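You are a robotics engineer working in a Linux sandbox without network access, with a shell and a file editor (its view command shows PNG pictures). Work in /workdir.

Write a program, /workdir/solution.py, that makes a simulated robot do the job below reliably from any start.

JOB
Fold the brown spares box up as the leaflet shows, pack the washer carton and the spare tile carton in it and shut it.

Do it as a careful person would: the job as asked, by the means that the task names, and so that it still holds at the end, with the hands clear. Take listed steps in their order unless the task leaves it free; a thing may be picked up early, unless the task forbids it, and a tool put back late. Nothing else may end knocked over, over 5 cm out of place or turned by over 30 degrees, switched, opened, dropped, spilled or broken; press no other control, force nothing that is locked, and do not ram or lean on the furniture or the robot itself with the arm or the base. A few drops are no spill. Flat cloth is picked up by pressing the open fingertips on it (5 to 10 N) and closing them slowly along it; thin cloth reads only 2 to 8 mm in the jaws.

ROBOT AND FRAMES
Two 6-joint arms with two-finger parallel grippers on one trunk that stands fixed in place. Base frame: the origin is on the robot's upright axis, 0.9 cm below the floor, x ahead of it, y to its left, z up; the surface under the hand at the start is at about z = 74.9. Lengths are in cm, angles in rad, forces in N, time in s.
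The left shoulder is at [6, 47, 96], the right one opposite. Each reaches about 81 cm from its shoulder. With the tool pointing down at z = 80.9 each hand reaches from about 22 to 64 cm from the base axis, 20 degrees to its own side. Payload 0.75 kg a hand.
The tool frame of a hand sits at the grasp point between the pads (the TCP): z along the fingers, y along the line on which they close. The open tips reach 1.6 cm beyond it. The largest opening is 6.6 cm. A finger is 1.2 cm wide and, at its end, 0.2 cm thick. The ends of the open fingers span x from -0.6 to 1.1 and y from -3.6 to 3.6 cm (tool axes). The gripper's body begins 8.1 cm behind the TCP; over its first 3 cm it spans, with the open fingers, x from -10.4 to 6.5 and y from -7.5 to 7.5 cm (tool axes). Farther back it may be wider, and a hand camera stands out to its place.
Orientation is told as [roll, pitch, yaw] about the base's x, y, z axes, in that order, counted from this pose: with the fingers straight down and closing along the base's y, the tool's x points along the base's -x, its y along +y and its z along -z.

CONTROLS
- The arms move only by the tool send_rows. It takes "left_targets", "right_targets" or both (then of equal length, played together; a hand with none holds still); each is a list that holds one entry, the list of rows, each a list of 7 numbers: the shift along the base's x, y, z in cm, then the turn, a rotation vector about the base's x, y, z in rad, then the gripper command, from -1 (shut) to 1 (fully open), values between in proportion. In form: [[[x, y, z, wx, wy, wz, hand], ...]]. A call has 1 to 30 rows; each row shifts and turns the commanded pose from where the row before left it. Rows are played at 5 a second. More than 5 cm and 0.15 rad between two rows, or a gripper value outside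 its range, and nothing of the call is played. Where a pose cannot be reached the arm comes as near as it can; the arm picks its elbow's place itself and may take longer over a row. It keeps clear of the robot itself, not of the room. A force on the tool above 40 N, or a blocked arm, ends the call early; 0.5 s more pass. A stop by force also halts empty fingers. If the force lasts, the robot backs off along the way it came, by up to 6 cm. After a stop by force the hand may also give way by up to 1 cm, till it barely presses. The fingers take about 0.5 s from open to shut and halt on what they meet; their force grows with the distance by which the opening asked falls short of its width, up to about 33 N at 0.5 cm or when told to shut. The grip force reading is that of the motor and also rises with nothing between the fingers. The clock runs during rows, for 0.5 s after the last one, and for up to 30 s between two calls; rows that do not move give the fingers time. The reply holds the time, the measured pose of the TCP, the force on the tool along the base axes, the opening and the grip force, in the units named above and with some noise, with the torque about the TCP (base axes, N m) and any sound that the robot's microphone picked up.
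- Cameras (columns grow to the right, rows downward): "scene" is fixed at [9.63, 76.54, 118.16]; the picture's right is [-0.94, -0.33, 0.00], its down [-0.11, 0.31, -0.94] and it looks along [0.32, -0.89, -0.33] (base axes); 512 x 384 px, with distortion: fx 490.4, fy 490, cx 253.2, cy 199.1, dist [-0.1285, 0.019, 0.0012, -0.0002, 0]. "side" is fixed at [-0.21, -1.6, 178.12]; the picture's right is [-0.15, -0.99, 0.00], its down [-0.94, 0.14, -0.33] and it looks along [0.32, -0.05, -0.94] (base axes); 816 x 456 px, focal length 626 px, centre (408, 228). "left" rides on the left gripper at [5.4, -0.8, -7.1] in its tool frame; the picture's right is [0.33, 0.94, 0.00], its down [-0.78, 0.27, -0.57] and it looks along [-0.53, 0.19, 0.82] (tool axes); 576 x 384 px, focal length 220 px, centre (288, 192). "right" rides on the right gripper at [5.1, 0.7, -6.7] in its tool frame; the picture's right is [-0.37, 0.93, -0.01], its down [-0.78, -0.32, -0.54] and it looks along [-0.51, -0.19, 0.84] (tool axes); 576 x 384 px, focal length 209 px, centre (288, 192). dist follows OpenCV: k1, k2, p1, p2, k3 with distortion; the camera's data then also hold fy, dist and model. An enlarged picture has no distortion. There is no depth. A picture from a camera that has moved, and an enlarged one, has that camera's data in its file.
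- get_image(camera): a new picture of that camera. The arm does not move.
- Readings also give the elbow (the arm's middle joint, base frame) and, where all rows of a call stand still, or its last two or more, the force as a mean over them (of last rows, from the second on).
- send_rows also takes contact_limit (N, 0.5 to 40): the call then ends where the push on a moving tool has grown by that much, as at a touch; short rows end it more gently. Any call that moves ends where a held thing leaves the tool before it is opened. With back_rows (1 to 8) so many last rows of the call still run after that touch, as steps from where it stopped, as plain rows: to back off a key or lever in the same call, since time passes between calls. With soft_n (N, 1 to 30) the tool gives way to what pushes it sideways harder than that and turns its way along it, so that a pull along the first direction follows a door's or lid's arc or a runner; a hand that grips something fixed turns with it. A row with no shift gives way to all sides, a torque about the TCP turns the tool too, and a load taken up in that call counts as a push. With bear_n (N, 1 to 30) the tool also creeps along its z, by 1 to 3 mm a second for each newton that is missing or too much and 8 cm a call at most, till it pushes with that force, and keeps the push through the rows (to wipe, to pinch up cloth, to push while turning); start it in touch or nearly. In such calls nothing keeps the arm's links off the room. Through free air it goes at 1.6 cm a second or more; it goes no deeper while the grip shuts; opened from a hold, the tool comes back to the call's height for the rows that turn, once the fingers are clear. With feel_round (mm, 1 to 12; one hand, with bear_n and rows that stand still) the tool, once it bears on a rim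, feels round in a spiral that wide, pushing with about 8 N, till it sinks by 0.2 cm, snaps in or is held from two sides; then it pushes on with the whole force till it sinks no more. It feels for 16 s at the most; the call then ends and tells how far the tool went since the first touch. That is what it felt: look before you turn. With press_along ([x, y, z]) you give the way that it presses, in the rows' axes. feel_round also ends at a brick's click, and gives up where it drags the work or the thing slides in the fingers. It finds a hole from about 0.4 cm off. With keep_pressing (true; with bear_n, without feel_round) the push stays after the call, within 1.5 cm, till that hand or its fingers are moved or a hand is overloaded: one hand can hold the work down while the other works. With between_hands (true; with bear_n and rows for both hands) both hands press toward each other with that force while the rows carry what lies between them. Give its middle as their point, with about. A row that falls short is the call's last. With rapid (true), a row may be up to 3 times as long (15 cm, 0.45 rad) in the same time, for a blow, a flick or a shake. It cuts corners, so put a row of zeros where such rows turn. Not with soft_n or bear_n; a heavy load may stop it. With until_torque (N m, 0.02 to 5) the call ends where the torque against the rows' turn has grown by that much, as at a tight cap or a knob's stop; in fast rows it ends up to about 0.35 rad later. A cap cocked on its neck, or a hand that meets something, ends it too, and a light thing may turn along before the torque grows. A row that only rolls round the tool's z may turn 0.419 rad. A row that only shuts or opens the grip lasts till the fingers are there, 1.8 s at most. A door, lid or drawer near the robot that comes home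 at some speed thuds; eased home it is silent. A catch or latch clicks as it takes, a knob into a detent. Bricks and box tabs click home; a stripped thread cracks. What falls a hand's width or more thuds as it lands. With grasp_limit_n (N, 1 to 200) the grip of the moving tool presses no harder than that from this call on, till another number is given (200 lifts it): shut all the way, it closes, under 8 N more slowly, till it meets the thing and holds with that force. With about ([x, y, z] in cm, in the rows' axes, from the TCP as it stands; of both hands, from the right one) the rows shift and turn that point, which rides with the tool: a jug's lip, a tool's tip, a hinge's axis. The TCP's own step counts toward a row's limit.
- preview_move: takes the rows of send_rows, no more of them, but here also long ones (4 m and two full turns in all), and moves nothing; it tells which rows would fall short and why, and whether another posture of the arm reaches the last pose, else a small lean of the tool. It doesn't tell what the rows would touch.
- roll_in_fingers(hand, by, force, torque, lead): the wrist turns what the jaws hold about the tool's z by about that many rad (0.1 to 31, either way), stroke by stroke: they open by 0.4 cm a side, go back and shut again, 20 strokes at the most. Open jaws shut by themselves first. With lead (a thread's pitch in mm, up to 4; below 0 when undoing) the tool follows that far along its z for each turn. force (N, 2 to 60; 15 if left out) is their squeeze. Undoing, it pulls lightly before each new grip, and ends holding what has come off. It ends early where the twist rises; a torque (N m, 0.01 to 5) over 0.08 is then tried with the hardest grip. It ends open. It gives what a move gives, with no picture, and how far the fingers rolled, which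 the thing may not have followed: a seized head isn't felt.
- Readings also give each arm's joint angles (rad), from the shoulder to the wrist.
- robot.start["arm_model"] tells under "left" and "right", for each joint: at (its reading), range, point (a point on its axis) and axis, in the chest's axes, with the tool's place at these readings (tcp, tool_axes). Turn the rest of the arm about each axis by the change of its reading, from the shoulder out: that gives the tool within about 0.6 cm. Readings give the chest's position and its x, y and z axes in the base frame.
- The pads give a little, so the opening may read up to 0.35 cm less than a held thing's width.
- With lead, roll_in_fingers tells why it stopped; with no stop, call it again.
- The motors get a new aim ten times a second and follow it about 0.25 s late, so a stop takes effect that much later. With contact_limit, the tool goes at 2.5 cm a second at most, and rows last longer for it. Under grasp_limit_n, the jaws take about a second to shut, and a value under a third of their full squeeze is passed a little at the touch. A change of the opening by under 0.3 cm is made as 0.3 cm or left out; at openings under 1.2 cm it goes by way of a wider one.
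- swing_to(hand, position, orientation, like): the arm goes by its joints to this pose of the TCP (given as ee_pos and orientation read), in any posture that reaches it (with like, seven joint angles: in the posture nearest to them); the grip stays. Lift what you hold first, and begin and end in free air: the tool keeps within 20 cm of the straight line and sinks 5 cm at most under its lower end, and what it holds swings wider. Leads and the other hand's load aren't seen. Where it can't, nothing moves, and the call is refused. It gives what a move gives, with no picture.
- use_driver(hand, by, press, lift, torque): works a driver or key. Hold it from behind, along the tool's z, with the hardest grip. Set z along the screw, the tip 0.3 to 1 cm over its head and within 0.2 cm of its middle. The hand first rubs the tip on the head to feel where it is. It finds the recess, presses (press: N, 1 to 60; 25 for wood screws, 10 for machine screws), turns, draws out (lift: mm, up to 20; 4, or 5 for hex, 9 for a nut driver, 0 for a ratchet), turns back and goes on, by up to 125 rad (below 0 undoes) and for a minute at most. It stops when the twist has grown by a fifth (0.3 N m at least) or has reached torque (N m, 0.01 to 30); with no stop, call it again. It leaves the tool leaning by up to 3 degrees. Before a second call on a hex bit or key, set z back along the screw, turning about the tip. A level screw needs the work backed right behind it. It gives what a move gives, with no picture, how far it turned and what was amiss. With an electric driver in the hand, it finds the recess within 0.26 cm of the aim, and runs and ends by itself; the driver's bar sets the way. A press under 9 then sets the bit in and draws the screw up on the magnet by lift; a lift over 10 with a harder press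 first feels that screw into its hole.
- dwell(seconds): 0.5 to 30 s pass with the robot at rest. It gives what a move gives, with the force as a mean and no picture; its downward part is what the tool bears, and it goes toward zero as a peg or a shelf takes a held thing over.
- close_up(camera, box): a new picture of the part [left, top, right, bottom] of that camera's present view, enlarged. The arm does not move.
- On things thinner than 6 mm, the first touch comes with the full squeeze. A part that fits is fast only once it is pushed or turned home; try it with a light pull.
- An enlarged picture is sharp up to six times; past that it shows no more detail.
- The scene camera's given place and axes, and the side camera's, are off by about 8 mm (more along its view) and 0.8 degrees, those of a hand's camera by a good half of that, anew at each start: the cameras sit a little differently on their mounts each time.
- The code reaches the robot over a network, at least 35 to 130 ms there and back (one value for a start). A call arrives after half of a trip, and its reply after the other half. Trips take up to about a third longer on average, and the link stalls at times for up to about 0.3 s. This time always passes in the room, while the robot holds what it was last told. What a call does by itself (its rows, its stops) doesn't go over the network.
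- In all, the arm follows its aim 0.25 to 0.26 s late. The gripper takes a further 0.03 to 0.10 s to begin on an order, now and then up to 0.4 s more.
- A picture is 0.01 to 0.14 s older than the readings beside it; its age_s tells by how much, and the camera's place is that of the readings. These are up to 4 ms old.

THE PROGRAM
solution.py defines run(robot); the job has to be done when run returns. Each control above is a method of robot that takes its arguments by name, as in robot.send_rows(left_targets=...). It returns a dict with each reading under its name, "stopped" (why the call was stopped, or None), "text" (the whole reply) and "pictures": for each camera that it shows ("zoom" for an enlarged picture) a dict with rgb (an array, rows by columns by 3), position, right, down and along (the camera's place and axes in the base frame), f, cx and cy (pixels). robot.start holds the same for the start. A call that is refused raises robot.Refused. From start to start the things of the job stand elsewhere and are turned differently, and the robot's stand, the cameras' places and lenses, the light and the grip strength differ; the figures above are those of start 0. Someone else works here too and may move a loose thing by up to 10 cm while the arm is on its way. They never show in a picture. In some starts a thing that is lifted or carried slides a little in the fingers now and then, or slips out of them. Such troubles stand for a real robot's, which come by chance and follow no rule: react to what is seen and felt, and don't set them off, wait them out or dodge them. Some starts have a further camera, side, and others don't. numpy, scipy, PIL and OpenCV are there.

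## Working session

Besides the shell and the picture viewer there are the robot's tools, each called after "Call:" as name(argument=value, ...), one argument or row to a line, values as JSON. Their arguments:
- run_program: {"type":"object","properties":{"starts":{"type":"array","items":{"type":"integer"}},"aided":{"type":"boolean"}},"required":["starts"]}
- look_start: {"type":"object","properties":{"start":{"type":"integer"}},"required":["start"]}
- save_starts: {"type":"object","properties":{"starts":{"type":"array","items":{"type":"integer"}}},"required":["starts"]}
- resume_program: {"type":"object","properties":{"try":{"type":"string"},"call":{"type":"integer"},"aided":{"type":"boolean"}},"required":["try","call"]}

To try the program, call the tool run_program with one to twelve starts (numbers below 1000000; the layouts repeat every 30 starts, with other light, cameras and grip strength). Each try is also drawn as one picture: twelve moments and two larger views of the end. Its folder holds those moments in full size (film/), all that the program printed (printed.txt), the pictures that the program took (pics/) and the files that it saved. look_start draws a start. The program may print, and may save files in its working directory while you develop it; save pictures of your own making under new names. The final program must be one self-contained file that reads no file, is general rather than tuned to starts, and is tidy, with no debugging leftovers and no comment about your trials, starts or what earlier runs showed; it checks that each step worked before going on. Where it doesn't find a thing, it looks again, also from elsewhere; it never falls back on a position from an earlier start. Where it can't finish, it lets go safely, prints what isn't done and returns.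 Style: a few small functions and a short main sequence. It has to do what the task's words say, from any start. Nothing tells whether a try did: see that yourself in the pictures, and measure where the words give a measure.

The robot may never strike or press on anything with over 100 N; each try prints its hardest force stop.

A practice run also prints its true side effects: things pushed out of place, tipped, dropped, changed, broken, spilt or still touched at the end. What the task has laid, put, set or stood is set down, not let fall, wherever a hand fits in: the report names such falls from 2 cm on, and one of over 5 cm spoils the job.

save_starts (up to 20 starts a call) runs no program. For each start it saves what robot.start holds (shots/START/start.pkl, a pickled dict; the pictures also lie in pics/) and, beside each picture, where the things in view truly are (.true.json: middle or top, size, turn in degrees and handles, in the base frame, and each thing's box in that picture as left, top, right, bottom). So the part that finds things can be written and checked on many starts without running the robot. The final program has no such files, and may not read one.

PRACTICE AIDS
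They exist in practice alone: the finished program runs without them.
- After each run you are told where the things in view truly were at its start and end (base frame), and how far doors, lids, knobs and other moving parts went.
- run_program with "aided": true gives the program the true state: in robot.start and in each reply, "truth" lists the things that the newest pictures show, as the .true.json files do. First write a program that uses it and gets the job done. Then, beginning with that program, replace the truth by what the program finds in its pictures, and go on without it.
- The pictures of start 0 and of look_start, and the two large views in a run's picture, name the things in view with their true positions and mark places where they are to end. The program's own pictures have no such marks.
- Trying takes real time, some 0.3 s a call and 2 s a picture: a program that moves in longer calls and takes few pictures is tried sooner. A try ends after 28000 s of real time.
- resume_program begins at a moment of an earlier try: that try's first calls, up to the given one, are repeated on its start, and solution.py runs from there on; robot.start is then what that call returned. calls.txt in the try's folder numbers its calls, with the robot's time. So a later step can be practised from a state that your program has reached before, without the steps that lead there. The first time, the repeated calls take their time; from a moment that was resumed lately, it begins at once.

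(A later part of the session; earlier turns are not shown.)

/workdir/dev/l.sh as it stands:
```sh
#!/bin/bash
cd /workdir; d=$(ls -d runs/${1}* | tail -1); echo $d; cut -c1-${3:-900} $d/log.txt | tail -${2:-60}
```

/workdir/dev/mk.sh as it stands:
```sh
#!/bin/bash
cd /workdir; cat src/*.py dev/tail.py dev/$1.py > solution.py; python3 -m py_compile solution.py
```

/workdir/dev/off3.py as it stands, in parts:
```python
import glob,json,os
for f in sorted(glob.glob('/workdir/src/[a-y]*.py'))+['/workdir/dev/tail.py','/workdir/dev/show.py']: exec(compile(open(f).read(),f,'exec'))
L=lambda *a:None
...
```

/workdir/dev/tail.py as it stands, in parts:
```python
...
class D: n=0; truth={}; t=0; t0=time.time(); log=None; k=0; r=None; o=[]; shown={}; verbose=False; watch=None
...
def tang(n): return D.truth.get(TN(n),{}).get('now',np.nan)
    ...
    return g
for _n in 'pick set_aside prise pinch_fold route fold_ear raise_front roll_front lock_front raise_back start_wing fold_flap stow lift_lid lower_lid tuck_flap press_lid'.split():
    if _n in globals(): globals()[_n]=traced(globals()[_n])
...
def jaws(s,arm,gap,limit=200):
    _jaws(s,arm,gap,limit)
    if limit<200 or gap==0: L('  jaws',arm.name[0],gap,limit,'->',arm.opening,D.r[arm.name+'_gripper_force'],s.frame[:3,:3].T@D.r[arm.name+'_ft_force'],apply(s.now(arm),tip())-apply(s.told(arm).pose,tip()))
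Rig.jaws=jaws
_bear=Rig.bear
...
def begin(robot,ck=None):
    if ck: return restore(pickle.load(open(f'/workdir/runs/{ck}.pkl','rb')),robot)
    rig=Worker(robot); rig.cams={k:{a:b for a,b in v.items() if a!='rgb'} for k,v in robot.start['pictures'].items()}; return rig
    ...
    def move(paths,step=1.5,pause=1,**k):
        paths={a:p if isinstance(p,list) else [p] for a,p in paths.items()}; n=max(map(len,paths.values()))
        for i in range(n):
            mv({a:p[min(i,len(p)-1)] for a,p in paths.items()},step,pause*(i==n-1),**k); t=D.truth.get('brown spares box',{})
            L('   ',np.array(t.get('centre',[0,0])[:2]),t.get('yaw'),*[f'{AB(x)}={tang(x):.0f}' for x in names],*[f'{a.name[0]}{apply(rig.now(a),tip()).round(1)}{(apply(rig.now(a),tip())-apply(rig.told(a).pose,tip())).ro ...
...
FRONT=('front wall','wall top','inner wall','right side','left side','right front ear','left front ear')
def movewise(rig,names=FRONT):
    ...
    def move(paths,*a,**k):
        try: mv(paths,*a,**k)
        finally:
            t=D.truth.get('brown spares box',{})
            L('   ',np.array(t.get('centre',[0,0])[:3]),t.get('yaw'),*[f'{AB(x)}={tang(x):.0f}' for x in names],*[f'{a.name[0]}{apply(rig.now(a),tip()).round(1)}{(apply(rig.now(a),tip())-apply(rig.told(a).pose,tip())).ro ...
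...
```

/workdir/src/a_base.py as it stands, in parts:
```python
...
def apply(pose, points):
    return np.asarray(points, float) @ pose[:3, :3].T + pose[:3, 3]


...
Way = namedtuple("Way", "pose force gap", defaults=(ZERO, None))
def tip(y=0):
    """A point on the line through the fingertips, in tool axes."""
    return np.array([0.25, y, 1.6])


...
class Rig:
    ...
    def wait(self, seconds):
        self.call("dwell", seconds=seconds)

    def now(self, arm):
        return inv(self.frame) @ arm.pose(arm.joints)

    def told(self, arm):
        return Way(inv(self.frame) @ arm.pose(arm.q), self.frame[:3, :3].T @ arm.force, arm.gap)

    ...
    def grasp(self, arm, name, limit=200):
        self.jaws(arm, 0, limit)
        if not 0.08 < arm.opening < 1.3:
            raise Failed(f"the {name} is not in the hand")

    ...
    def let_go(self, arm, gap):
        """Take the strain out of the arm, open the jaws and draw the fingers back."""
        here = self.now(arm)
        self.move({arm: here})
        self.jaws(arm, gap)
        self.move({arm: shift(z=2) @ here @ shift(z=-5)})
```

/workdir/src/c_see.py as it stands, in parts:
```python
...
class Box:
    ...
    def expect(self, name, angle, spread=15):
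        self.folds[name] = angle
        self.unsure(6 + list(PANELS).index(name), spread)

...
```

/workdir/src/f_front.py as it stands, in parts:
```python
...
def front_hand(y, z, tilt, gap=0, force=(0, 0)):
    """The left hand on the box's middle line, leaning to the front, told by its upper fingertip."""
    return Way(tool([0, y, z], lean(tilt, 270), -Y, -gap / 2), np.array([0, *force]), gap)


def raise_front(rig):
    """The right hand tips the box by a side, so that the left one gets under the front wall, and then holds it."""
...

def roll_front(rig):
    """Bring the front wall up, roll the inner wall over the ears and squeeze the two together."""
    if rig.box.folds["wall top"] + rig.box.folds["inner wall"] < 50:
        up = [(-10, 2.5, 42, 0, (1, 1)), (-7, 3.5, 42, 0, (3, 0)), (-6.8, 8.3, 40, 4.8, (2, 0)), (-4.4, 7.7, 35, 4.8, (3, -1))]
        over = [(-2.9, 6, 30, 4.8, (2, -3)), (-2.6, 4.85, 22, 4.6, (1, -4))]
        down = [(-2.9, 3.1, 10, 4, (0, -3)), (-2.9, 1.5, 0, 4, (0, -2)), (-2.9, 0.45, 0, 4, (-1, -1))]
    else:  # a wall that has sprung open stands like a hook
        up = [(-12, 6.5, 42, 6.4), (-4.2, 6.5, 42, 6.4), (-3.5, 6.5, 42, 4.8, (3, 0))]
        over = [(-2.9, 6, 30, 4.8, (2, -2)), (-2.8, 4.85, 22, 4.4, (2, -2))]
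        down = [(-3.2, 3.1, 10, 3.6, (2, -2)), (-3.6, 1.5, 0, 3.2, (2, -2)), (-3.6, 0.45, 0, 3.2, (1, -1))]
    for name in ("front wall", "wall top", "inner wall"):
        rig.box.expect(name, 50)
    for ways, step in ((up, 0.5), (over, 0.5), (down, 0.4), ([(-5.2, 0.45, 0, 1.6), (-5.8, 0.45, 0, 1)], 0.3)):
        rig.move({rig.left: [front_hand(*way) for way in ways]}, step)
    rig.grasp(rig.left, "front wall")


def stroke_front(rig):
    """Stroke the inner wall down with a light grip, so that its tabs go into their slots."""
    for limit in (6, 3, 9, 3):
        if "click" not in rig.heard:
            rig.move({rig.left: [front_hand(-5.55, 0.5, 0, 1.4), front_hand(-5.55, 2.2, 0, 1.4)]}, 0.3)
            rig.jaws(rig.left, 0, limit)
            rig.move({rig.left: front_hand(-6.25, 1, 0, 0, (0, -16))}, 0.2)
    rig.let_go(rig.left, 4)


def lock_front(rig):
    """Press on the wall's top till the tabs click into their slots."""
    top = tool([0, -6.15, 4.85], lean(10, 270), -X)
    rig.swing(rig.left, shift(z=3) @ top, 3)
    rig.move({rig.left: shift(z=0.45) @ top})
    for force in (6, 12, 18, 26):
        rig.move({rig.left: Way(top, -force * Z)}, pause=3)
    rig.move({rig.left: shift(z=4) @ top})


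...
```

Call:
resume_program(
  try="087_start101",
  call=466,
  aided=true,
)

```text
start 101: the program ran to its end; ended at 1361 s after 30 calls; force stops 0; side effects: spares box front is still touched; spares box right side is still touched; picture: runs/094_start101/film.png
truly, at the start (base frame, cm): brown spares box middle [36.8, -7.2, 74.1], turned -114.0 degrees; washer carton middle [36.9, 13.8, 74.9], turned -116.0 degrees; brown spares box inside top [36.9, -7.3, 74.3], turned -114.0 degrees; spare tile carton middle [48.3, 8.0, 74.9], turned -40.0 degrees; brown spares box right back ear middle [40.9, -19.8, 74.1], turned to 0.0 degrees (shut 90.0, open 0.0); brown spares box right side middle [32.8, -16.3, 74.1], turned to -0.0 degrees (shut 90.0, open 0.0); brown spares box back wall middle [45.0, -10.8, 74.1], turned to -0.0 degrees (shut 90.0, open 0.0); brown spares box right lid wing middle [49.3, -22.4, 74.1], turned to 0.0 degrees (shut 90.0, open 0.0); brown spares box right front ear middle [24.4, -12.6, 74.1], turned to -0.0 degrees (shut 90.0, open 0.0); brown spares box lid middle [52.7, -14.1, 74.1], turned to -0.0 degrees (shut 90.0, open 0.0); brown spares box front wall middle [28.6, -3.6, 74.1], turned to -0.0 degrees (shut 90.0, open 0.0); brown spares box left front ear middle [32.3, 5.6, 74.1], turned to -0.0 degrees (shut 90.0, open 0.0); brown spares box wall top middle [26.2, -2.6, 74.1], turned to -0.0 degrees (shut 90.0, open 0.0); brown spares box left side middle [40.7, 1.9, 74.1], turned to -0.0 degrees (shut 90.0, open 0.0); brown spares box left back ear middle [48.9, -1.7, 74.1], turned to 0.0 degrees (shut 90.0, open 0.0); brown spares box inner wall middle [23.9, -1.5, 74.1], turned to -0.0 degrees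 (shut 90.0, open 0.0)
truly, at the end (base frame, cm): brown spares box middle [35.6, 0.2, 74.2], turned 178.0 degrees; washer carton middle [34.4, 28.3, 74.9], turned -103.0 degrees; brown spares box inside top [35.6, 0.1, 74.3], turned 178.0 degrees; spare tile carton middle [41.8, 26.6, 74.9], turned -28.0 degrees; brown spares box inner wall middle [35.9, 7.7, 80.5], turned to 15.3 degrees (shut 90.0, open 0.0); brown spares box right side middle [28.0, 0.6, 76.4], turned to 89.1 degrees (shut 90.0, open 0.0); brown spares box wall top middle [36.0, 9.1, 78.3], turned to 50.6 degrees (shut 90.0, open 0.0); brown spares box front wall middle [36.0, 8.1, 76.1], turned to 58.8 degrees (shut 90.0, open 0.0); brown spares box right front ear middle [31.1, 6.9, 76.5], turned to 87.2 degrees (shut 90.0, open 0.0); brown spares box right back ear middle [30.2, -6.1, 76.4], turned to 85.7 degrees (shut 90.0, open 0.0); brown spares box left front ear middle [41.1, 6.7, 76.8], turned to 83.1 degrees (shut 90.0, open 0.0); brown spares box back wall middle [35.3, -8.7, 74.2], turned to 0.0 degrees (shut 90.0, open 0.0); brown spares box left side middle [43.6, -0.1, 76.4], turned to 82.1 degrees (shut 90.0, open 0.0); brown spares box left back ear middle [40.8, -6.6, 76.7], turned to 83.3 degrees (shut 90.0, open 0.0); brown spares box right lid wing middle [26.1, -17.0, 74.2], turned to 0.8 degrees (shut 90.0, open 0.0); brown spares box lid middle [34.9, -17.1, 74.2], turned to -0.0 degrees (shut 90.0, open 0.0)
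truly, parts that move: brown spares box right back ear turns from 90 (shut) to 0 (open) degrees: 0 at the start, 0 to 85.9 on the way, 85.7 at the end; brown spares box right side turns from 90 (shut) to 0 (open) degrees: -0 at the start, -0 to 90.2 on the way, 89.1 at the end; brown spares box back wall turns from 90 (shut) to 0 (open) degrees: -0 at the start, -0 to 11.9 on the way, 0 at the end; brown spares box right lid wing turns from 90 (shut) to 0 (open) degrees: 0 at the start, 0 to 0.8 on the way, 0.8 at the end; brown spares box right front ear turns from 90 (shut) to 0 (open) degrees: -0 at the start, -0 to 102.7 on the way, 87.2 at the end; brown spares box lid turns from 90 (shut) to 0 (open) degrees: -0 at the start, -0 to 3.5 on the way, -0 at the end; brown spares box front wall turns from 90 (shut) to 0 (open) degrees: -0 at the start, -0 to 91.1 on the way, 58.8 at the end; brown spares box left front ear turns from 90 (shut) to 0 (open) degrees: -0 at the start, -0 to 101.5 on the way, 83.1 at the end
```

```bash
cd /workdir && dev/l.sh 09 40 150
```

```text
runs/094_start101
466 raise_front t=0/0
473   jaws r 0 18 -> 0.22 17.3 [1.92 3.19 2.1 ] [ 0.1  -0.24 -0.06]
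477 up FW=91.0 WT=22.7 IW=12.4 RS=88.9 LS=77.6 RFE=98.9 LFE=94.3
478 over FW=91.1 WT=64.3 IW=27.4 RS=88.9 LS=84.9 RFE=102.7 LFE=98.9
479 3.1 FW=90.7 WT=91.7 IW=25.3 RS=89.4 LS=89.6 RFE=92.0 LFE=93.8
480 1.8 FW=90.6 WT=98.1 IW=30.9 RS=90.2 LS=90.4 RFE=91.4 LFE=92.7
481 rest FW=63.1 WT=50.7 IW=12.2 RS=89.9 LS=83.4 RFE=88.0 LFE=84.7
482 over FW=69.9 WT=62.7 IW=22.1 RS=89.2 LS=82.4 RFE=88.1 LFE=85.7
483 3.1 FW=77.9 WT=62.2 IW=26.5 RS=89.2 LS=82.1 RFE=88.7 LFE=87.3
484 1.8 FW=86.7 WT=61.7 IW=27.8 RS=89.2 LS=83.1 RFE=89.4 LFE=98.2
485 waited 5 FW=86.7 WT=61.7 IW=27.9 RS=89.1 LS=83.2 RFE=89.4 LFE=98.2
486 rest FW=60.2 WT=50.6 IW=11.9 RS=89.2 LS=82.8 RFE=87.4 LFE=83.8
487 over FW=69.4 WT=60.5 IW=22.2 RS=89.1 LS=81.6 RFE=88.1 LFE=85.3
488 3.1 FW=76.4 WT=60.4 IW=26.8 RS=89.1 LS=81.3 RFE=88.6 LFE=86.8
489 1.8 FW=84.9 WT=60.4 IW=28.5 RS=89.1 LS=82.3 RFE=89.2 LFE=97.1
490 waited 15 FW=84.8 WT=60.4 IW=29.0 RS=89.0 LS=82.4 RFE=89.2 LFE=96.9
491 rest FW=60.7 WT=50.6 IW=12.8 RS=89.4 LS=81.9 RFE=87.5 LFE=83.4
492 over FW=69.3 WT=60.7 IW=24.4 RS=89.1 LS=80.8 RFE=88.1 LFE=85.0
493 3.1 FW=77.2 WT=59.8 IW=29.1 RS=89.1 LS=80.8 RFE=88.7 LFE=89.7
494 1.8 FW=86.5 WT=59.8 IW=30.2 RS=89.0 LS=82.5 RFE=89.3 LFE=101.5
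495 waited 30 FW=85.7 WT=59.8 IW=31.5 RS=89.0 LS=82.6 RFE=89.3 LFE=100.3
496 rest FW=58.8 WT=50.6 IW=15.3 RS=89.1 LS=82.1 RFE=87.2 LFE=83.1
496 END FW=59 WT=51 IW=15 RS=89 LS=82 RFE=87 LFE=83 RBE=86 LBE=83 RW=1 t=1361/161
```

```bash
cd /workdir && python3 - <<'E'
s=open('src/f_front.py').read()
a=s.index('def roll_front'); b=s.index('def lock_front')
new='''def roll_front(rig):
    """Bring the front wall up, roll the inner wall over the ears and let the top crease set."""
    if rig.box.folds["wall top"] + rig.box.folds["inner wall"] < 50:
        up = [(-10, 2.5, 42, 0, (1, 1)), (-7, 3.5, 42, 0, (3, 0)), (-6.8, 8.3, 40, 4.8, (2, 0)), (-4.4, 7.7, 35, 4.8, (3, -1))]
        over = [(-2.9, 6, 30, 4.8, (2, -3)), (-2.6, 4.85, 22, 4.6, (1, -4))]
        down = [(-2.9, 3.1, 10, 4, (0, -3)), (-2.9, 1.5, 0, 4, (0, -2)), (-2.9, 0.45, 0, 4, (-1, -1))]
    else:  # a wall that has sprung open stands like a hook
        up = [(-12, 6.8, 42, 6.5), (-4.2, 6.8, 42, 6.5), (-3.3, 6.5, 42, 5.1, (3, 0))]
        over = [(-2.8, 5.6, 30, 4.8, (2, -2)), (-2.8, 4.85, 22, 4.4, (2, -2))]
        down = [(-3, 3.1, 10, 3.7, (2, -2)), (-3.4, 1.5, 0, 3.4, (2, -2)), (-3.4, 0.45, 0, 3.4, (1, -1))]
    for name in ("front wall", "wall top", "inner wall"):
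        rig.box.expect(name, 50)
    for ways, step in ((up, 0.5), (over, 0.5), (down, 0.4)):
        rig.move({rig.left: [front_hand(*way) for way in ways]}, step)
    rig.wait(15)


def squeeze_front(rig):
    """Squeeze the inner wall against the front wall, and stroke its tabs into their slots with a light grip."""
    left = rig.left
    rig.move({left: [front_hand(-5.2, 0.55, 0, 1.6), front_hand(-5.8, 0.55, 0, 1)]}, 0.3)
    rig.grasp(left, "front wall")
    rig.move({left: Way(rig.now(left), -15 * Z)})
    rig.jaws(left, 0, 4)
    rig.let_go(left, 4)


'''
s=s[:a]+new+s[b:]
s=s.replace("stroke_front(rig)","squeeze_front(rig)")
open('src/f_front.py','w').write(s)
E
sed -i 's/raise_front roll_front lock_front/raise_front roll_front squeeze_front lock_front/' dev/tail.py
cat > dev/g31.py <<'E'
def go(robot):
    rig=begin(robot,open('/workdir/dev/ck').read().strip()+'/ck_fold_ears'); left=rig.left
    rig.frame=rig.box.pose
    raise_front(rig); movewise(rig,FRONT)
    roll_front(rig); squeeze_front(rig)
E
echo 087_start101 > dev/ck; dev/mk.sh g31
```

```text
(no output)
```

Call:
resume_program(
  try="087_start101",
  call=466,
  aided=true,
)

```text
start 101: the program ran to its end; ended at 1303 s after 16 calls; force stops 0; side effects: spares box is still touched; spares box front is still touched; spares box inner is still touched; spares box right side is still touched; picture: runs/095_start101/film.png
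truly, at the start (base frame, cm): brown spares box middle [36.8, -7.2, 74.1], turned -114.0 degrees; washer carton middle [36.9, 13.8, 74.9], turned -116.0 degrees; brown spares box inside top [36.9, -7.3, 74.3], turned -114.0 degrees; spare tile carton middle [48.3, 8.0, 74.9], turned -40.0 degrees; brown spares box right back ear middle [40.9, -19.8, 74.1], turned to 0.0 degrees (shut 90.0, open 0.0); brown spares box right side middle [32.8, -16.3, 74.1], turned to -0.0 degrees (shut 90.0, open 0.0); brown spares box back wall middle [45.0, -10.8, 74.1], turned to -0.0 degrees (shut 90.0, open 0.0); brown spares box right lid wing middle [49.3, -22.4, 74.1], turned to 0.0 degrees (shut 90.0, open 0.0); brown spares box right front ear middle [24.4, -12.6, 74.1], turned to -0.0 degrees (shut 90.0, open 0.0); brown spares box lid middle [52.7, -14.1, 74.1], turned to -0.0 degrees (shut 90.0, open 0.0); brown spares box front wall middle [28.6, -3.6, 74.1], turned to -0.0 degrees (shut 90.0, open 0.0); brown spares box left front ear middle [32.3, 5.6, 74.1], turned to -0.0 degrees (shut 90.0, open 0.0); brown spares box wall top middle [26.2, -2.6, 74.1], turned to -0.0 degrees (shut 90.0, open 0.0); brown spares box left side middle [40.7, 1.9, 74.1], turned to -0.0 degrees (shut 90.0, open 0.0); brown spares box left back ear middle [48.9, -1.7, 74.1], turned to 0.0 degrees (shut 90.0, open 0.0); brown spares box inner wall middle [23.9, -1.5, 74.1], turned to -0.0 degrees (shut 90.0, open 0.0)
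truly, at the end (base frame, cm): brown spares box middle [35.3, 0.9, 74.4], turned -179.0 degrees; washer carton middle [34.4, 28.3, 74.9], turned -103.0 degrees; brown spares box inside top [35.3, 0.7, 74.6], turned -179.0 degrees; spare tile carton middle [41.8, 26.6, 74.9], turned -28.0 degrees; brown spares box right side middle [27.6, 0.8, 76.4], turned to 90.5 degrees (shut 90.0, open 0.0); brown spares box front wall middle [35.2, 7.7, 76.7], turned to 87.5 degrees (shut 90.0, open 0.0); brown spares box inner wall middle [35.2, 6.2, 77.6], turned to 116.0 degrees (shut 90.0, open 0.0); brown spares box wall top middle [35.1, 7.6, 79.2], turned to 33.8 degrees (shut 90.0, open 0.0); brown spares box left front ear middle [40.0, 7.3, 76.9], turned to 89.4 degrees (shut 90.0, open 0.0); brown spares box right front ear middle [30.4, 7.2, 76.5], turned to 89.5 degrees (shut 90.0, open 0.0); brown spares box right back ear middle [30.2, -5.7, 76.5], turned to 85.7 degrees (shut 90.0, open 0.0); brown spares box left side middle [42.9, 1.0, 77.0], turned to 89.7 degrees (shut 90.0, open 0.0); brown spares box back wall middle [35.4, -8.0, 74.4], turned to 0.4 degrees (shut 90.0, open 0.0); brown spares box left back ear middle [40.4, -5.7, 76.9], turned to 83.2 degrees (shut 90.0, open 0.0); brown spares box right lid wing middle [26.6, -16.8, 74.2], turned to 0.9 degrees (shut 90.0, open 0.0); brown spares box lid middle [35.5, -16.4, 74.5], turned to 0.0 degrees (shut 90.0, open 0.0)
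truly, parts that move: brown spares box right back ear turns from 90 (shut) to 0 (open) degrees: 0 at the start, 0 to 85.9 on the way, 85.7 at the end; brown spares box right side turns from 90 (shut) to 0 (open) degrees: -0 at the start, -0 to 90.5 on the way, 90.5 at the end; brown spares box back wall turns from 90 (shut) to 0 (open) degrees: -0 at the start, -0 to 12.3 on the way, 0.4 at the end; brown spares box right lid wing turns from 90 (shut) to 0 (open) degrees: 0 at the start, 0 to 0.9 on the way, 0.9 at the end; brown spares box right front ear turns from 90 (shut) to 0 (open) degrees: -0 at the start, -0 to 99 on the way, 89.5 at the end; brown spares box lid turns from 90 (shut) to 0 (open) degrees: -0 at the start, -0 to 3.7 on the way, 0 at the end; brown spares box front wall turns from 90 (shut) to 0 (open) degrees: -0 at the start, -0 to 91 on the way, 87.5 at the end; brown spares box left front ear turns from 90 (shut) to 0 (open) degrees: -0 at the start, -0 to 98.9 on the way, 89.4 at the end
FAILED
```

```bash
cd /workdir && dev/l.sh 09 40 170
```

```text
runs/095_start101
466 raise_front t=0/0
473   jaws r 0 18 -> 0.22 17.2 [1.82 3.19 2.9 ] [-0.02 -0.16 -0.11]
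476 roll_front t=1273/32
477     [35.5  0.5 74.1] 178.0 FW=91 WT=24 IW=12 RS=88 LS=78 RFE=99 LFE=94 l[ 0.2 -6.6  6.1][ 0.2 -0.2 -0.2][ 4. -7.  1.] 4.77
478     [35.5  0.5 74.1] 178.0 FW=91 WT=69 IW=23 RS=88 LS=86 RFE=99 LFE=99 l[ 0.1 -4.8  4. ][ 0.1 -0.1 -0. ][ 4. -5.  6.] 4.5
479     [35.5  0.5 74.1] 178.0 FW=90 WT=98 IW=40 RS=90 LS=90 RFE=92 LFE=92 l[ 0.1 -4.7  0.6][0.1 0.2 0.2][ 1. -1.  3.] 4.06
480 squeeze_front t=1300/70
481     [35.3  0.9 74.4] -179.0 FW=88 WT=34 IW=116 RS=90 LS=90 RFE=90 LFE=89 l[ 0.4 -5.6  0.6][0.4 0.7 0. ][-6. 10. -4.] 2.57
482     [35.3  0.9 74.4] -179.0 FW=88 WT=34 IW=116 RS=90 LS=90 RFE=90 LFE=89 l[ 0.4 -5.6  0.6][0.4 0.7 0. ][-5. 10. -3.] 2.57
482   jaws l 0 200 -> 2.57 30.7 [-4.62 10.04 -3.5 ] [0.41 0.68 0.  ]
482 grasp:277 < squeeze_front:1155 < g:1507 < go:1572 < run:1540 Failed('the front wall is not in the hand')
482 END FW=88 WT=34 IW=116 RS=90 LS=90 RFE=90 LFE=89 RBE=86 LBE=83 RW=1 t=1303/76
```

```bash
cd /workdir && cat > dev/g31.py <<'E'
def go(robot):
    rig=begin(robot,open('/workdir/dev/ck').read().strip()+'/ck_fold_ears'); left=rig.left
    rig.frame=rig.box.pose
    raise_front(rig)
    def mv(ways,step=0.5): rig.move({left:[front_hand(*w) for w in ways]},step)
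    movewise(rig,FRONT)
    mv([(-10, 2.5, 42, 0, (1, 1)), (-7, 3.5, 42, 0, (3, 0)), (-6.8, 8.3, 40, 4.8, (2, 0)), (-4.4, 7.7, 35, 4.8, (3, -1))])
    mv([(-2.9, 6, 30, 4.8, (2, -3)), (-2.6, 4.85, 22, 4.6, (1, -4))])
    mv([(-2.9, 3.1, 10, 4, (0, -3)), (-3.3, 1.9, 0, 3.7, (0, -3))],0.4)
    rig.wait(10)
    for w in [(-3.9, 1.4, 0, 3, (0, -2)),(-4.5, 1.1, 0, 2.3, (0, -2)),(-5.2, 1.0, 0, 1.6, (0, -2)),(-5.7, 1.0, 0, 1, (0, -3))]: mv([w],0.3)
    rig.grasp(left, "front wall")
    rig.move({left: Way(rig.now(left), -15 * Z)})
    rig.jaws(left, 0, 4)
    rig.let_go(left, 4)
E
dev/mk.sh g31
```

```text
(no output)
```

Call:
resume_program(
  try="087_start101",
  call=466,
  aided=true,
)

```text
start 101: the program ran to its end; ended at 1312 s after 27 calls; force stops 0; side effects: spares box right side is still touched; picture: runs/096_start101/film.png
truly, at the start (base frame, cm): brown spares box middle [36.8, -7.2, 74.1], turned -114.0 degrees; washer carton middle [36.9, 13.8, 74.9], turned -116.0 degrees; brown spares box inside top [36.9, -7.3, 74.3], turned -114.0 degrees; spare tile carton middle [48.3, 8.0, 74.9], turned -40.0 degrees; brown spares box right back ear middle [40.9, -19.8, 74.1], turned to 0.0 degrees (shut 90.0, open 0.0); brown spares box right side middle [32.8, -16.3, 74.1], turned to -0.0 degrees (shut 90.0, open 0.0); brown spares box back wall middle [45.0, -10.8, 74.1], turned to -0.0 degrees (shut 90.0, open 0.0); brown spares box right lid wing middle [49.3, -22.4, 74.1], turned to 0.0 degrees (shut 90.0, open 0.0); brown spares box right front ear middle [24.4, -12.6, 74.1], turned to -0.0 degrees (shut 90.0, open 0.0); brown spares box lid middle [52.7, -14.1, 74.1], turned to -0.0 degrees (shut 90.0, open 0.0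); brown spares box front wall middle [28.6, -3.6, 74.1], turned to -0.0 degrees (shut 90.0, open 0.0); brown spares box left front ear middle [32.3, 5.6, 74.1], turned to -0.0 degrees (shut 90.0, open 0.0); brown spares box wall top middle [26.2, -2.6, 74.1], turned to -0.0 degrees (shut 90.0, open 0.0); brown spares box left side middle [40.7, 1.9, 74.1], turned to -0.0 degrees (shut 90.0, open 0.0); brown spares box left back ear middle [48.9, -1.7, 74.1], turned to 0.0 degrees (shut 90.0, open 0.0); brown spares box inner wall middle [23.9, -1.5, 74.1], turned to -0.0 degrees (shut 90.0, open 0.0)
truly, at the end (base frame, cm): brown spares box middle [35.6, 0.7, 74.2], turned -180.0 degrees; washer carton middle [34.4, 28.3, 74.9], turned -103.0 degrees; brown spares box inside top [35.6, 0.5, 74.3], turned -180.0 degrees; spare tile carton middle [41.8, 26.6, 74.9], turned -28.0 degrees; brown spares box right side middle [27.9, 0.6, 76.4], turned to 89.3 degrees (shut 90.0, open 0.0); brown spares box wall top middle [35.5, 7.0, 78.7], turned to 80.3 degrees (shut 90.0, open 0.0); brown spares box right back ear middle [30.5, -5.9, 76.4], turned to 85.7 degrees (shut 90.0, open 0.0); brown spares box right front ear middle [30.7, 7.0, 76.4], turned to 89.6 degrees (shut 90.0, open 0.0); brown spares box inner wall middle [35.5, 6.6, 76.5], turned to 98.6 degrees (shut 90.0, open 0.0); brown spares box front wall middle [35.5, 7.3, 76.4], turned to 89.4 degrees (shut 90.0, open 0.0); brown spares box left front ear middle [40.4, 7.0, 76.5], turned to 89.6 degrees (shut 90.0, open 0.0); brown spares box back wall middle [35.7, -8.3, 74.2], turned to -0.1 degrees (shut 90.0, open 0.0); brown spares box left side middle [43.3, 0.7, 76.4], turned to 88.7 degrees (shut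 90.0, open 0.0); brown spares box left back ear middle [40.8, -5.9, 76.5], turned to 83.2 degrees (shut 90.0, open 0.0); brown spares box right lid wing middle [26.8, -17.0, 74.2], turned to 0.7 degrees (shut 90.0, open 0.0); brown spares box lid middle [35.7, -16.7, 74.2], turned to 0.0 degrees (shut 90.0, open 0.0)
truly, parts that move: brown spares box right back ear turns from 90 (shut) to 0 (open) degrees: 0 at the start, 0 to 85.9 on the way, 85.7 at the end; brown spares box right side turns from 90 (shut) to 0 (open) degrees: -0 at the start, -0 to 90.2 on the way, 89.3 at the end; brown spares box back wall turns from 90 (shut) to 0 (open) degrees: -0 at the start, -0.1 to 12 on the way, -0.1 at the end; brown spares box right lid wing turns from 90 (shut) to 0 (open) degrees: 0 at the start, 0 to 0.7 on the way, 0.7 at the end; brown spares box right front ear turns from 90 (shut) to 0 (open) degrees: -0 at the start, -0 to 102.7 on the way, 89.6 at the end; brown spares box lid turns from 90 (shut) to 0 (open) degrees: -0 at the start, -0 to 3.9 on the way, 0 at the end; brown spares box front wall turns from 90 (shut) to 0 (open) degrees: -0 at the start, -0 to 91.1 on the way, 89.4 at the end; brown spares box left front ear turns from 90 (shut) to 0 (open) degrees: -0 at the start, -0 to 98.9 on the way, 89.6 at the end
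```

```bash
cd /workdir && dev/l.sh 09 40 170
```

```text
runs/096_start101
466 raise_front t=0/0
473   jaws r 0 18 -> 0.22 17.3 [1.02 1.99 1.3 ] [ 0.01 -0.19 -0.14]
477     [35.4  0.5 74.1] 179.0 FW=91 WT=23 IW=12 RS=89 LS=78 RFE=99 LFE=94 l[ 0.1 -6.6  6.1][ 0.1 -0.2 -0.2][ 4. -7.  1.] 4.71
478     [35.4  0.5 74.1] 179.0 FW=91 WT=63 IW=29 RS=89 LS=85 RFE=103 LFE=99 l[-0.1 -4.8  4. ][-0.1 -0.1 -0. ][ 3. -5.  6.] 4.74
479     [35.4  0.5 74.1] 179.0 FW=90 WT=98 IW=34 RS=90 LS=90 RFE=91 LFE=92 l[-0.1 -4.9  2.2][-0.1  0.2  0.3][ 1. -3.  5.] 3.75
481     [35.4  0.6 74.1] 179.0 FW=90 WT=98 IW=55 RS=90 LS=90 RFE=90 LFE=90 l[ 0.  -5.5  1.4][ 0.  -0.1 -0. ][ 0. -1.  3.] 2.98
482   !! stopped stopped in row 3 (left hand): the held thing left the tool; the commanded pose is now the measured one
483     [35.4  0.6 74.1] 179.0 FW=89 WT=87 IW=75 RS=90 LS=89 RFE=90 LFE=90 l[ 0.  -5.6  1.3][0.  0.  0.2][ 1. -2.  7.] 1.98
484   !! stopped stopped in row 3 (left hand): the held thing left the tool; the commanded pose is now the measured one
485     [35.5  0.6 74.1] 180.0 FW=89 WT=75 IW=95 RS=89 LS=89 RFE=90 LFE=90 l[-0.2 -5.9  1.2][-0.2  0.1  0.2][-2.  1. -3.] 1.49
486   !! stopped stopped in row 2 (left hand): the held thing left the tool; the commanded pose is now the measured one
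487     [35.6  0.6 74.2] -180.0 FW=90 WT=79 IW=100 RS=89 LS=89 RFE=90 LFE=90 l[-0.2 -6.2  1.2][-0.2  0.   0.2][-1.  1. -0.] 1.02
488     [35.6  0.6 74.2] 180.0 FW=90 WT=80 IW=100 RS=89 LS=89 RFE=90 LFE=90 l[-0.3 -6.2  1.2][-0.3  0.   0.2][-1.  2. -2.] 0.84
488   jaws l 0 200 -> 0.84 33.2 [-1.08  2.11 -1.7 ] [-0.28  0.03  0.25]
489     [35.6  0.6 74.2] -180.0 FW=90 WT=80 IW=100 RS=89 LS=89 RFE=90 LFE=90 l[-0.3 -6.2  1.2][ 0. -0. -0.][-2.  7.  4.] 0.84
490   !! heard click, click
490     [35.6  0.7 74.2] -180.0 FW=90 WT=80 IW=100 RS=89 LS=89 RFE=90 LFE=90 l[-0.2 -6.3  1.2][ 0.1 -0.1 -0. ][-2.  2.  3.] 0.9
490   jaws l 0 4 -> 0.9 5.7 [-1.88  2.41  2.6 ] [ 0.07 -0.11 -0.02]
491     [35.6  0.7 74.2] -180.0 FW=90 WT=80 IW=100 RS=89 LS=89 RFE=90 LFE=90 l[-0.2 -6.3  1.2][ 0. -0. -0.][ 1.  1. -3.] 0.9
492     [35.6  0.7 74.2] -180.0 FW=89 WT=80 IW=99 RS=89 LS=89 RFE=90 LFE=90 l[-0.4 -6.1  1.6][-0.2  0.2  0.3][ 0. -0. -3.] 4.0
493     [35.6  0.7 74.2] -180.0 FW=89 WT=80 IW=99 RS=89 LS=89 RFE=90 LFE=90 l[-0.6 -5.8  8.9][-0.4  0.5  0.6][ 0.  1. -3.] 4.0
493 END FW=89 WT=80 IW=99 RS=89 LS=89 RFE=90 LFE=90 RBE=86 LBE=83 RW=1 t=1312/95
```

```bash
cd /workdir && python3 - <<'E'
s=open('src/f_front.py').read()
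a=s.index('def roll_front'); b=s.index('def lock_front')
new='''def roll_front(rig):
    """Bring the front wall up, roll the inner wall over the ears and let the top crease set."""
    up = [(-10, 2.5, 42, 0, (1, 1)), (-7, 3.5, 42, 0, (3, 0)), (-6.8, 8.3, 40, 4.8, (2, 0)), (-4.4, 7.7, 35, 4.8, (3, -1))]
    if rig.box.folds["wall top"] + rig.box.folds["inner wall"] > 80:    # sprung open again, it stands like a hook
        up = [(-12, 6.8, 42, 6.5), (-4.2, 6.8, 42, 6.5), (-3.3, 6.5, 42, 5.1, (3, 0))]
    over = [(-2.9, 6, 30, 4.8, (2, -3)), (-2.6, 4.85, 22, 4.6, (1, -4))]
    down = [(-2.9, 3.1, 10, 4, (0, -3)), (-3.3, 1.9, 0, 3.7, (0, -3))]
    for name in ("front wall", "wall top", "inner wall"):
        rig.box.expect(name, 50)
    for ways, step in ((up, 0.5), (over, 0.5), (down, 0.4)):
        rig.move({rig.left: [front_hand(*way) for way in ways]}, step)
    rig.wait(10)


def squeeze_front(rig):
    """Follow the inner wall round to the front wall, and stroke its tabs into their slots with a light grip."""
    left, arc = rig.left, [(-3.9, 1.4, 3), (-4.5, 1.1, 2.3), (-5.2, 1, 1.6), (-5.7, 1, 1)]
    rig.move({left: [front_hand(y, z, 0, gap, (0, -2)) for y, z, gap in arc]}, 0.2)
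    rig.grasp(left, "front wall")
    rig.move({left: rig.told(left)._replace(force=-12 * Z)})
    rig.jaws(left, 0, 4)
    rig.let_go(left, 4)


'''
s=s[:a]+new+s[b:]
open('src/f_front.py','w').write(s)
E
python3 - <<'E'
s=open('/workdir/dev/tail.py').read()
s=s.replace("apply(s.now(arm),tip())-apply(s.told(arm).pose,tip()))\nRig.jaws=jaws","apply(s.now(arm),tip())-apply(s.told(arm).pose,tip()),f'WT={tang(\"wall top\"):.0f}'*(0.6<arm.opening))\nRig.jaws=jaws")
open('/workdir/dev/tail.py','w').write(s)
E
dev/mk.sh g1
```

```text
(no output)
```

Call:
run_program(
  starts=[120,121,123,124,125,128,129,130,131,135,136,138],
  aided=true,
)

```text
start 120: the program ran to its end; ended at 2073 s after 799 calls; force stops 0; side effects: none; picture: runs/097_start120/film.png
truly, at the start (base frame, cm): brown spares box middle [37.8, -25.7, 75.1], turned -126.0 degrees; washer carton middle [31.9, 4.8, 75.8], turned 78.0 degrees; brown spares box inside top [38.0, -25.8, 75.2], turned -126.0 degrees; spare tile carton middle [44.1, -9.9, 75.9], turned 145.0 degrees; brown spares box left front ear middle [36.2, -12.3, 75.1], turned to -0.0 degrees (shut 90.0, open 0.0); brown spares box inner wall middle [26.4, -17.5, 75.1], turned to 0.0 degrees (shut 90.0, open 0.0); brown spares box left side middle [43.6, -17.7, 75.1], turned to -0.0 degrees (shut 90.0, open 0.0); brown spares box wall top middle [28.5, -19.0, 75.1], turned to -0.0 degrees (shut 90.0, open 0.0); brown spares box front wall middle [30.6, -20.5, 75.1], turned to -0.0 degrees (shut 90.0, open 0.0); brown spares box right back ear middle [39.2, -38.9, 75.1], turned to 0.0 degrees (shut 90.0, open 0.0); leaflet middle [65.7, 3.6, 88.2], turned -102.0 degrees; brown spares box right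 lid wing middle [46.9, -43.2, 75.1], turned to 0.0 degrees (shut 90.0, open 0.0); brown spares box back wall middle [45.1, -30.9, 75.1], turned to -0.0 degrees (shut 90.0, open 0.0); brown spares box lid middle [51.9, -35.8, 75.1], turned to -0.0 degrees (shut 90.0, open 0.0); brown spares box right side middle [32.0, -33.7, 75.1], turned to -0.0 degrees (shut 90.0, open 0.0); plunger tube middle [38.0, -58.6, 79.5], turned -132.0 degrees
truly, at the end (base frame, cm): brown spares box middle [35.6, 4.3, 75.1], turned 179.0 degrees; washer carton middle [32.3, 4.1, 76.1], turned 83.0 degrees; brown spares box inside top [35.6, 4.2, 75.2], turned 179.0 degrees; spare tile carton middle [38.6, 3.5, 76.2], turned 91.0 degrees; valve housing middle [29.4, -58.0, 78.1], turned -103.0 degrees; yellow float middle [20.8, -53.3, 76.4], turned -141.0 degrees; plunger tube middle [38.0, -58.6, 79.5], turned -132.0 degrees; brown spares box wall top middle [35.7, 10.7, 79.6], turned to 82.7 degrees (shut 90.0, open 0.0); brown spares box right front ear middle [30.9, 10.7, 77.4], turned to 89.6 degrees (shut 90.0, open 0.0); brown spares box front wall middle [35.7, 11.0, 77.4], turned to 89.4 degrees (shut 90.0, open 0.0); brown spares box inner wall middle [35.7, 10.3, 77.5], turned to 96.3 degrees (shut 90.0, open 0.0); brown spares box lid flap middle [35.6, 9.8, 77.3], turned to 84.6 degrees (shut 90.0, open 0.0); brown spares box left front ear middle [40.5, 10.6, 77.4], turned to 89.6 degrees (shut 90.0, open 0.0); ring weight middle [29.5, -67.5, 75.5], turned -96.0 degrees; brown spares box lid middle [35.5, 3.6, 79.3], turned to 95.1 degrees (shut 90.0, open 0.0); brown spares box right side middle [27.9, 4.4, 77.4], turned to 89.7 degrees (shut 90.0, open 0.0)
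truly, parts that move: brown spares box left front ear turns from 90 (shut) to 0 (open) degrees: -0 at the start, -8.9 to 139.2 on the way, 89.6 at the end; brown spares box inner wall turns from 90 (shut) to 0 (open) degrees: 0 at the start, 0 to 106.7 on the way, 96.3 at the end; brown spares box left side turns from 90 (shut) to 0 (open) degrees: -0 at the start, -0 to 138.7 on the way, 89.6 at the end; brown spares box wall top turns from 90 (shut) to 0 (open) degrees: -0 at the start, -0 to 98.4 on the way, 82.7 at the end; brown spares box front wall turns from 90 (shut) to 0 (open) degrees: -0 at the start, -0 to 91 on the way, 89.4 at the end; brown spares box right back ear turns from 90 (shut) to 0 (open) degrees: 0 at the start, -10.1 to 146.3 on the way, 89.4 at the end; brown spares box right lid wing turns from 90 (shut) to 0 (open) degrees: 0 at the start, -0.3 to 156.7 on the way, 92.6 at the end; brown spares box back wall turns from 90 (shut) to 0 (open) degrees: -0 at the start, -3 to 90.6 on the way, 87.4 at the end

start 121: the program ran to its end; ended at 1742 s after 580 calls; force stops 0; side effects: none; picture: runs/097_start121/film.png
truly, at the start (base frame, cm): brown spares box middle [40.5, -9.6, 75.1], turned -104.0 degrees; washer carton middle [38.7, 25.0, 75.8], turned 175.0 degrees; brown spares box inside top [40.6, -9.7, 75.2], turned -104.0 degrees; spare tile carton middle [42.2, 12.1, 75.9], turned -48.0 degrees; brown spares box front wall middle [31.8, -7.5, 75.1], turned to -0.0 degrees (shut 90.0, open 0.0); brown spares box wall top middle [29.3, -6.9, 75.1], turned to -0.0 degrees (shut 90.0, open 0.0); brown spares box inner wall middle [26.8, -6.3, 75.1], turned to -0.0 degrees (shut 90.0, open 0.0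); brown spares box right front ear middle [29.2, -17.1, 75.1], turned to -0.0 degrees (shut 90.0, open 0.0); brown spares box right side middle [38.1, -19.3, 75.1], turned to -0.0 degrees (shut 90.0, open 0.0); brown spares box left front ear middle [33.9, 2.1, 75.1], turned to -0.0 degrees (shut 90.0, open 0.0); brown spares box left side middle [42.8, 0.0, 75.1], turned to -0.0 degrees (shut 90.0, open 0.0); brown spares box back wall middle [49.1, -11.7, 75.1], turned to -0.0 degrees (shut 90.0, open 0.0); brown spares box right back ear middle [46.8, -21.3, 75.1], turned to 0.0 degrees (shut 90.0, open 0.0); brown spares box left back ear middle [51.4, -2.1, 75.1], turned to 0.0 degrees (shut 90.0, open 0.0); brown spares box lid middle [57.3, -13.7, 75.1], turned to -0.0 degrees (shut 90.0, open 0.0); yellow float middle [30.2, -36.2, 76.4], turned -131.0 degrees
truly, at the end (base frame, cm): brown spares box middle [35.1, 0.3, 75.1], turned -180.0 degrees; washer carton middle [38.7, 25.0, 75.8], turned 175.0 degrees; brown spares box inside top [35.1, 0.1, 75.2], turned -180.0 degrees; spare tile carton middle [40.5, 34.6, 75.9], turned -24.0 degrees; yellow float middle [30.2, -36.2, 76.4], turned -131.0 degrees; valve housing middle [44.2, -37.9, 78.3], turned -134.0 degrees; seal ring middle [29.2, -48.3, 75.3], turned -132.0 degrees; brown spares box lid flap middle [35.1, -25.0, 75.1], turned to 0.0 degrees (shut 90.0, open 0.0); plunger tube middle [48.3, -46.2, 79.1], turned -73.0 degrees; ring weight middle [42.0, -51.6, 75.6], turned -116.0 degrees; brown spares box right lid wing middle [26.2, -17.3, 75.1], turned to 0.7 degrees (shut 90.0, open 0.0); brown spares box lid middle [35.1, -17.0, 75.1], turned to -0.0 degrees (shut 90.0, open 0.0); brown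 spares box left lid wing middle [44.0, -17.3, 75.1], turned to 0.0 degrees (shut 90.0, open 0.0); valve base middle [38.3, -64.5, 79.0], turned -121.0 degrees; brown spares box wall top middle [35.1, 6.7, 79.7], turned to 70.2 degrees (shut 90.0, open 0.0); brown spares box front wall middle [35.1, 7.0, 77.3], turned to 89.5 degrees (shut 90.0, open 0.0)
truly, parts that move: brown spares box front wall turns from 90 (shut) to 0 (open) degrees: -0 at the start, -0 to 90.8 on the way, 89.5 at the end; brown spares box wall top turns from 90 (shut) to 0 (open) degrees: -0 at the start, -0 to 98 on the way, 70.2 at the end; brown spares box inner wall turns from 90 (shut) to 0 (open) degrees: -0 at the start, -0 to 108 on the way, 106 at the end; brown spares box right front ear turns from 90 (shut) to 0 (open) degrees: -0 at the start, -0 to 142.3 on the way, 89.6 at the end; brown spares box right side turns from 90 (shut) to 0 (open) degrees: -0 at the start, -0 to 127 on the way, 88.9 at the end; brown spares box left front ear turns from 90 (shut) to 0 (open) degrees: -0 at the start, -1.2 to 135.7 on the way, 89.6 at the end; brown spares box left side turns from 90 (shut) to 0 (open) degrees: -0 at the start, -0 to 134.8 on the way, 88.3 at the end; brown spares box back wall turns from 90 (shut) to 0 (open) degrees: -0 at the start, -0.6 to 9.7 on the way, -0 at the end

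start 123: the program ran to its end; ended at 1829 s after 637 calls; force stops 1, the hardest at 40 N; side effects: none; picture: runs/097_start123/film.png
truly, at the start (base frame, cm): brown spares box middle [41.7, -19.6, 73.9], turned -98.0 degrees; washer carton middle [48.4, 2.2, 74.8], turned 52.0 degrees; brown spares box inside top [41.9, -19.6, 74.1], turned -98.0 degrees; spare tile carton middle [35.8, 9.3, 74.7], turned -49.0 degrees; plunger tube middle [39.9, -44.0, 78.2], turned -80.0 degrees; leaflet middle [53.9, -62.7, 87.0], turned -100.0 degrees; valve housing middle [31.5, -48.1, 77.1], turned -79.0 degrees; brown spares box right back ear middle [49.1, -30.7, 73.9], turned to 0.0 degrees (shut 90.0, open 0.0); ring weight middle [37.0, -57.7, 74.4], turned -110.0 degrees; brown spares box right lid wing middle [57.9, -30.9, 73.9], turned to 0.0 degrees (shut 90.0, open 0.0); brown spares box right side middle [40.3, -29.4, 73.9], turned to -0.0 degrees (shut 90.0, open 0.0); brown spares box back wall middle [50.5, -20.9, 73.9], turned to -0.0 degrees (shut 90.0, open 0.0); brown spares box right front ear middle [31.2, -28.1, 73.9], turned to -0.0 degrees (shut 90.0, open 0.0); brown spares box lid middle [58.9, -22.1, 73.9], turned to -0.0 degrees (shut 90.0, open 0.0); brown spares box lid flap middle [66.7, -23.2, 73.9], turned to 0.0 degrees (shut 90.0, open 0.0); plywood offcut middle [84.0, -46.2, 86.6], turned 172.0 degrees
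truly, at the end (base frame, cm): brown spares box middle [35.2, 0.7, 73.9], turned 178.0 degrees; washer carton middle [43.0, 24.3, 74.8], turned 66.0 degrees; brown spares box inside top [35.2, 0.5, 74.1], turned 178.0 degrees; spare tile carton middle [34.6, 28.2, 74.7], turned -31.0 degrees; brown spares box wall top middle [35.4, 7.0, 78.5], turned to 70.2 degrees (shut 90.0, open 0.0); brown spares box front wall middle [35.4, 7.4, 76.2], turned to 89.5 degrees (shut 90.0, open 0.0); brown spares box inner wall middle [35.4, 6.6, 76.4], turned to 106.2 degrees (shut 90.0, open 0.0); brown spares box left front ear middle [40.3, 6.9, 76.3], turned to 89.6 degrees (shut 90.0, open 0.0); brown spares box left back ear middle [40.3, -6.1, 76.2], turned to 81.7 degrees (shut 90.0, open 0.0); brown spares box left side middle [43.0, 0.5, 76.2], turned to 88.3 degrees (shut 90.0, open 0.0); brown spares box right front ear middle [30.6, 7.1, 76.1], turned to 89.6 degrees (shut 90.0, open 0.0); brown spares box back wall middle [35.0, -8.2, 73.9], turned to -0.0 degrees (shut 90.0, open 0.0); brown spares box right back ear middle [30.0, -5.7, 76.1], turned to 85.1 degrees (shut 90.0, open 0.0); brown spares box right side middle [27.6, 0.9, 76.2], turned to 90.7 degrees (shut 90.0, open 0.0); brown spares box left lid wing middle [43.6, -17.2, 73.9], turned to 0.1 degrees (shut 90.0, open 0.0); brown spares box lid middle [34.8, -16.6, 73.9], turned to -0.0 degrees (shut 90.0, open 0.0)
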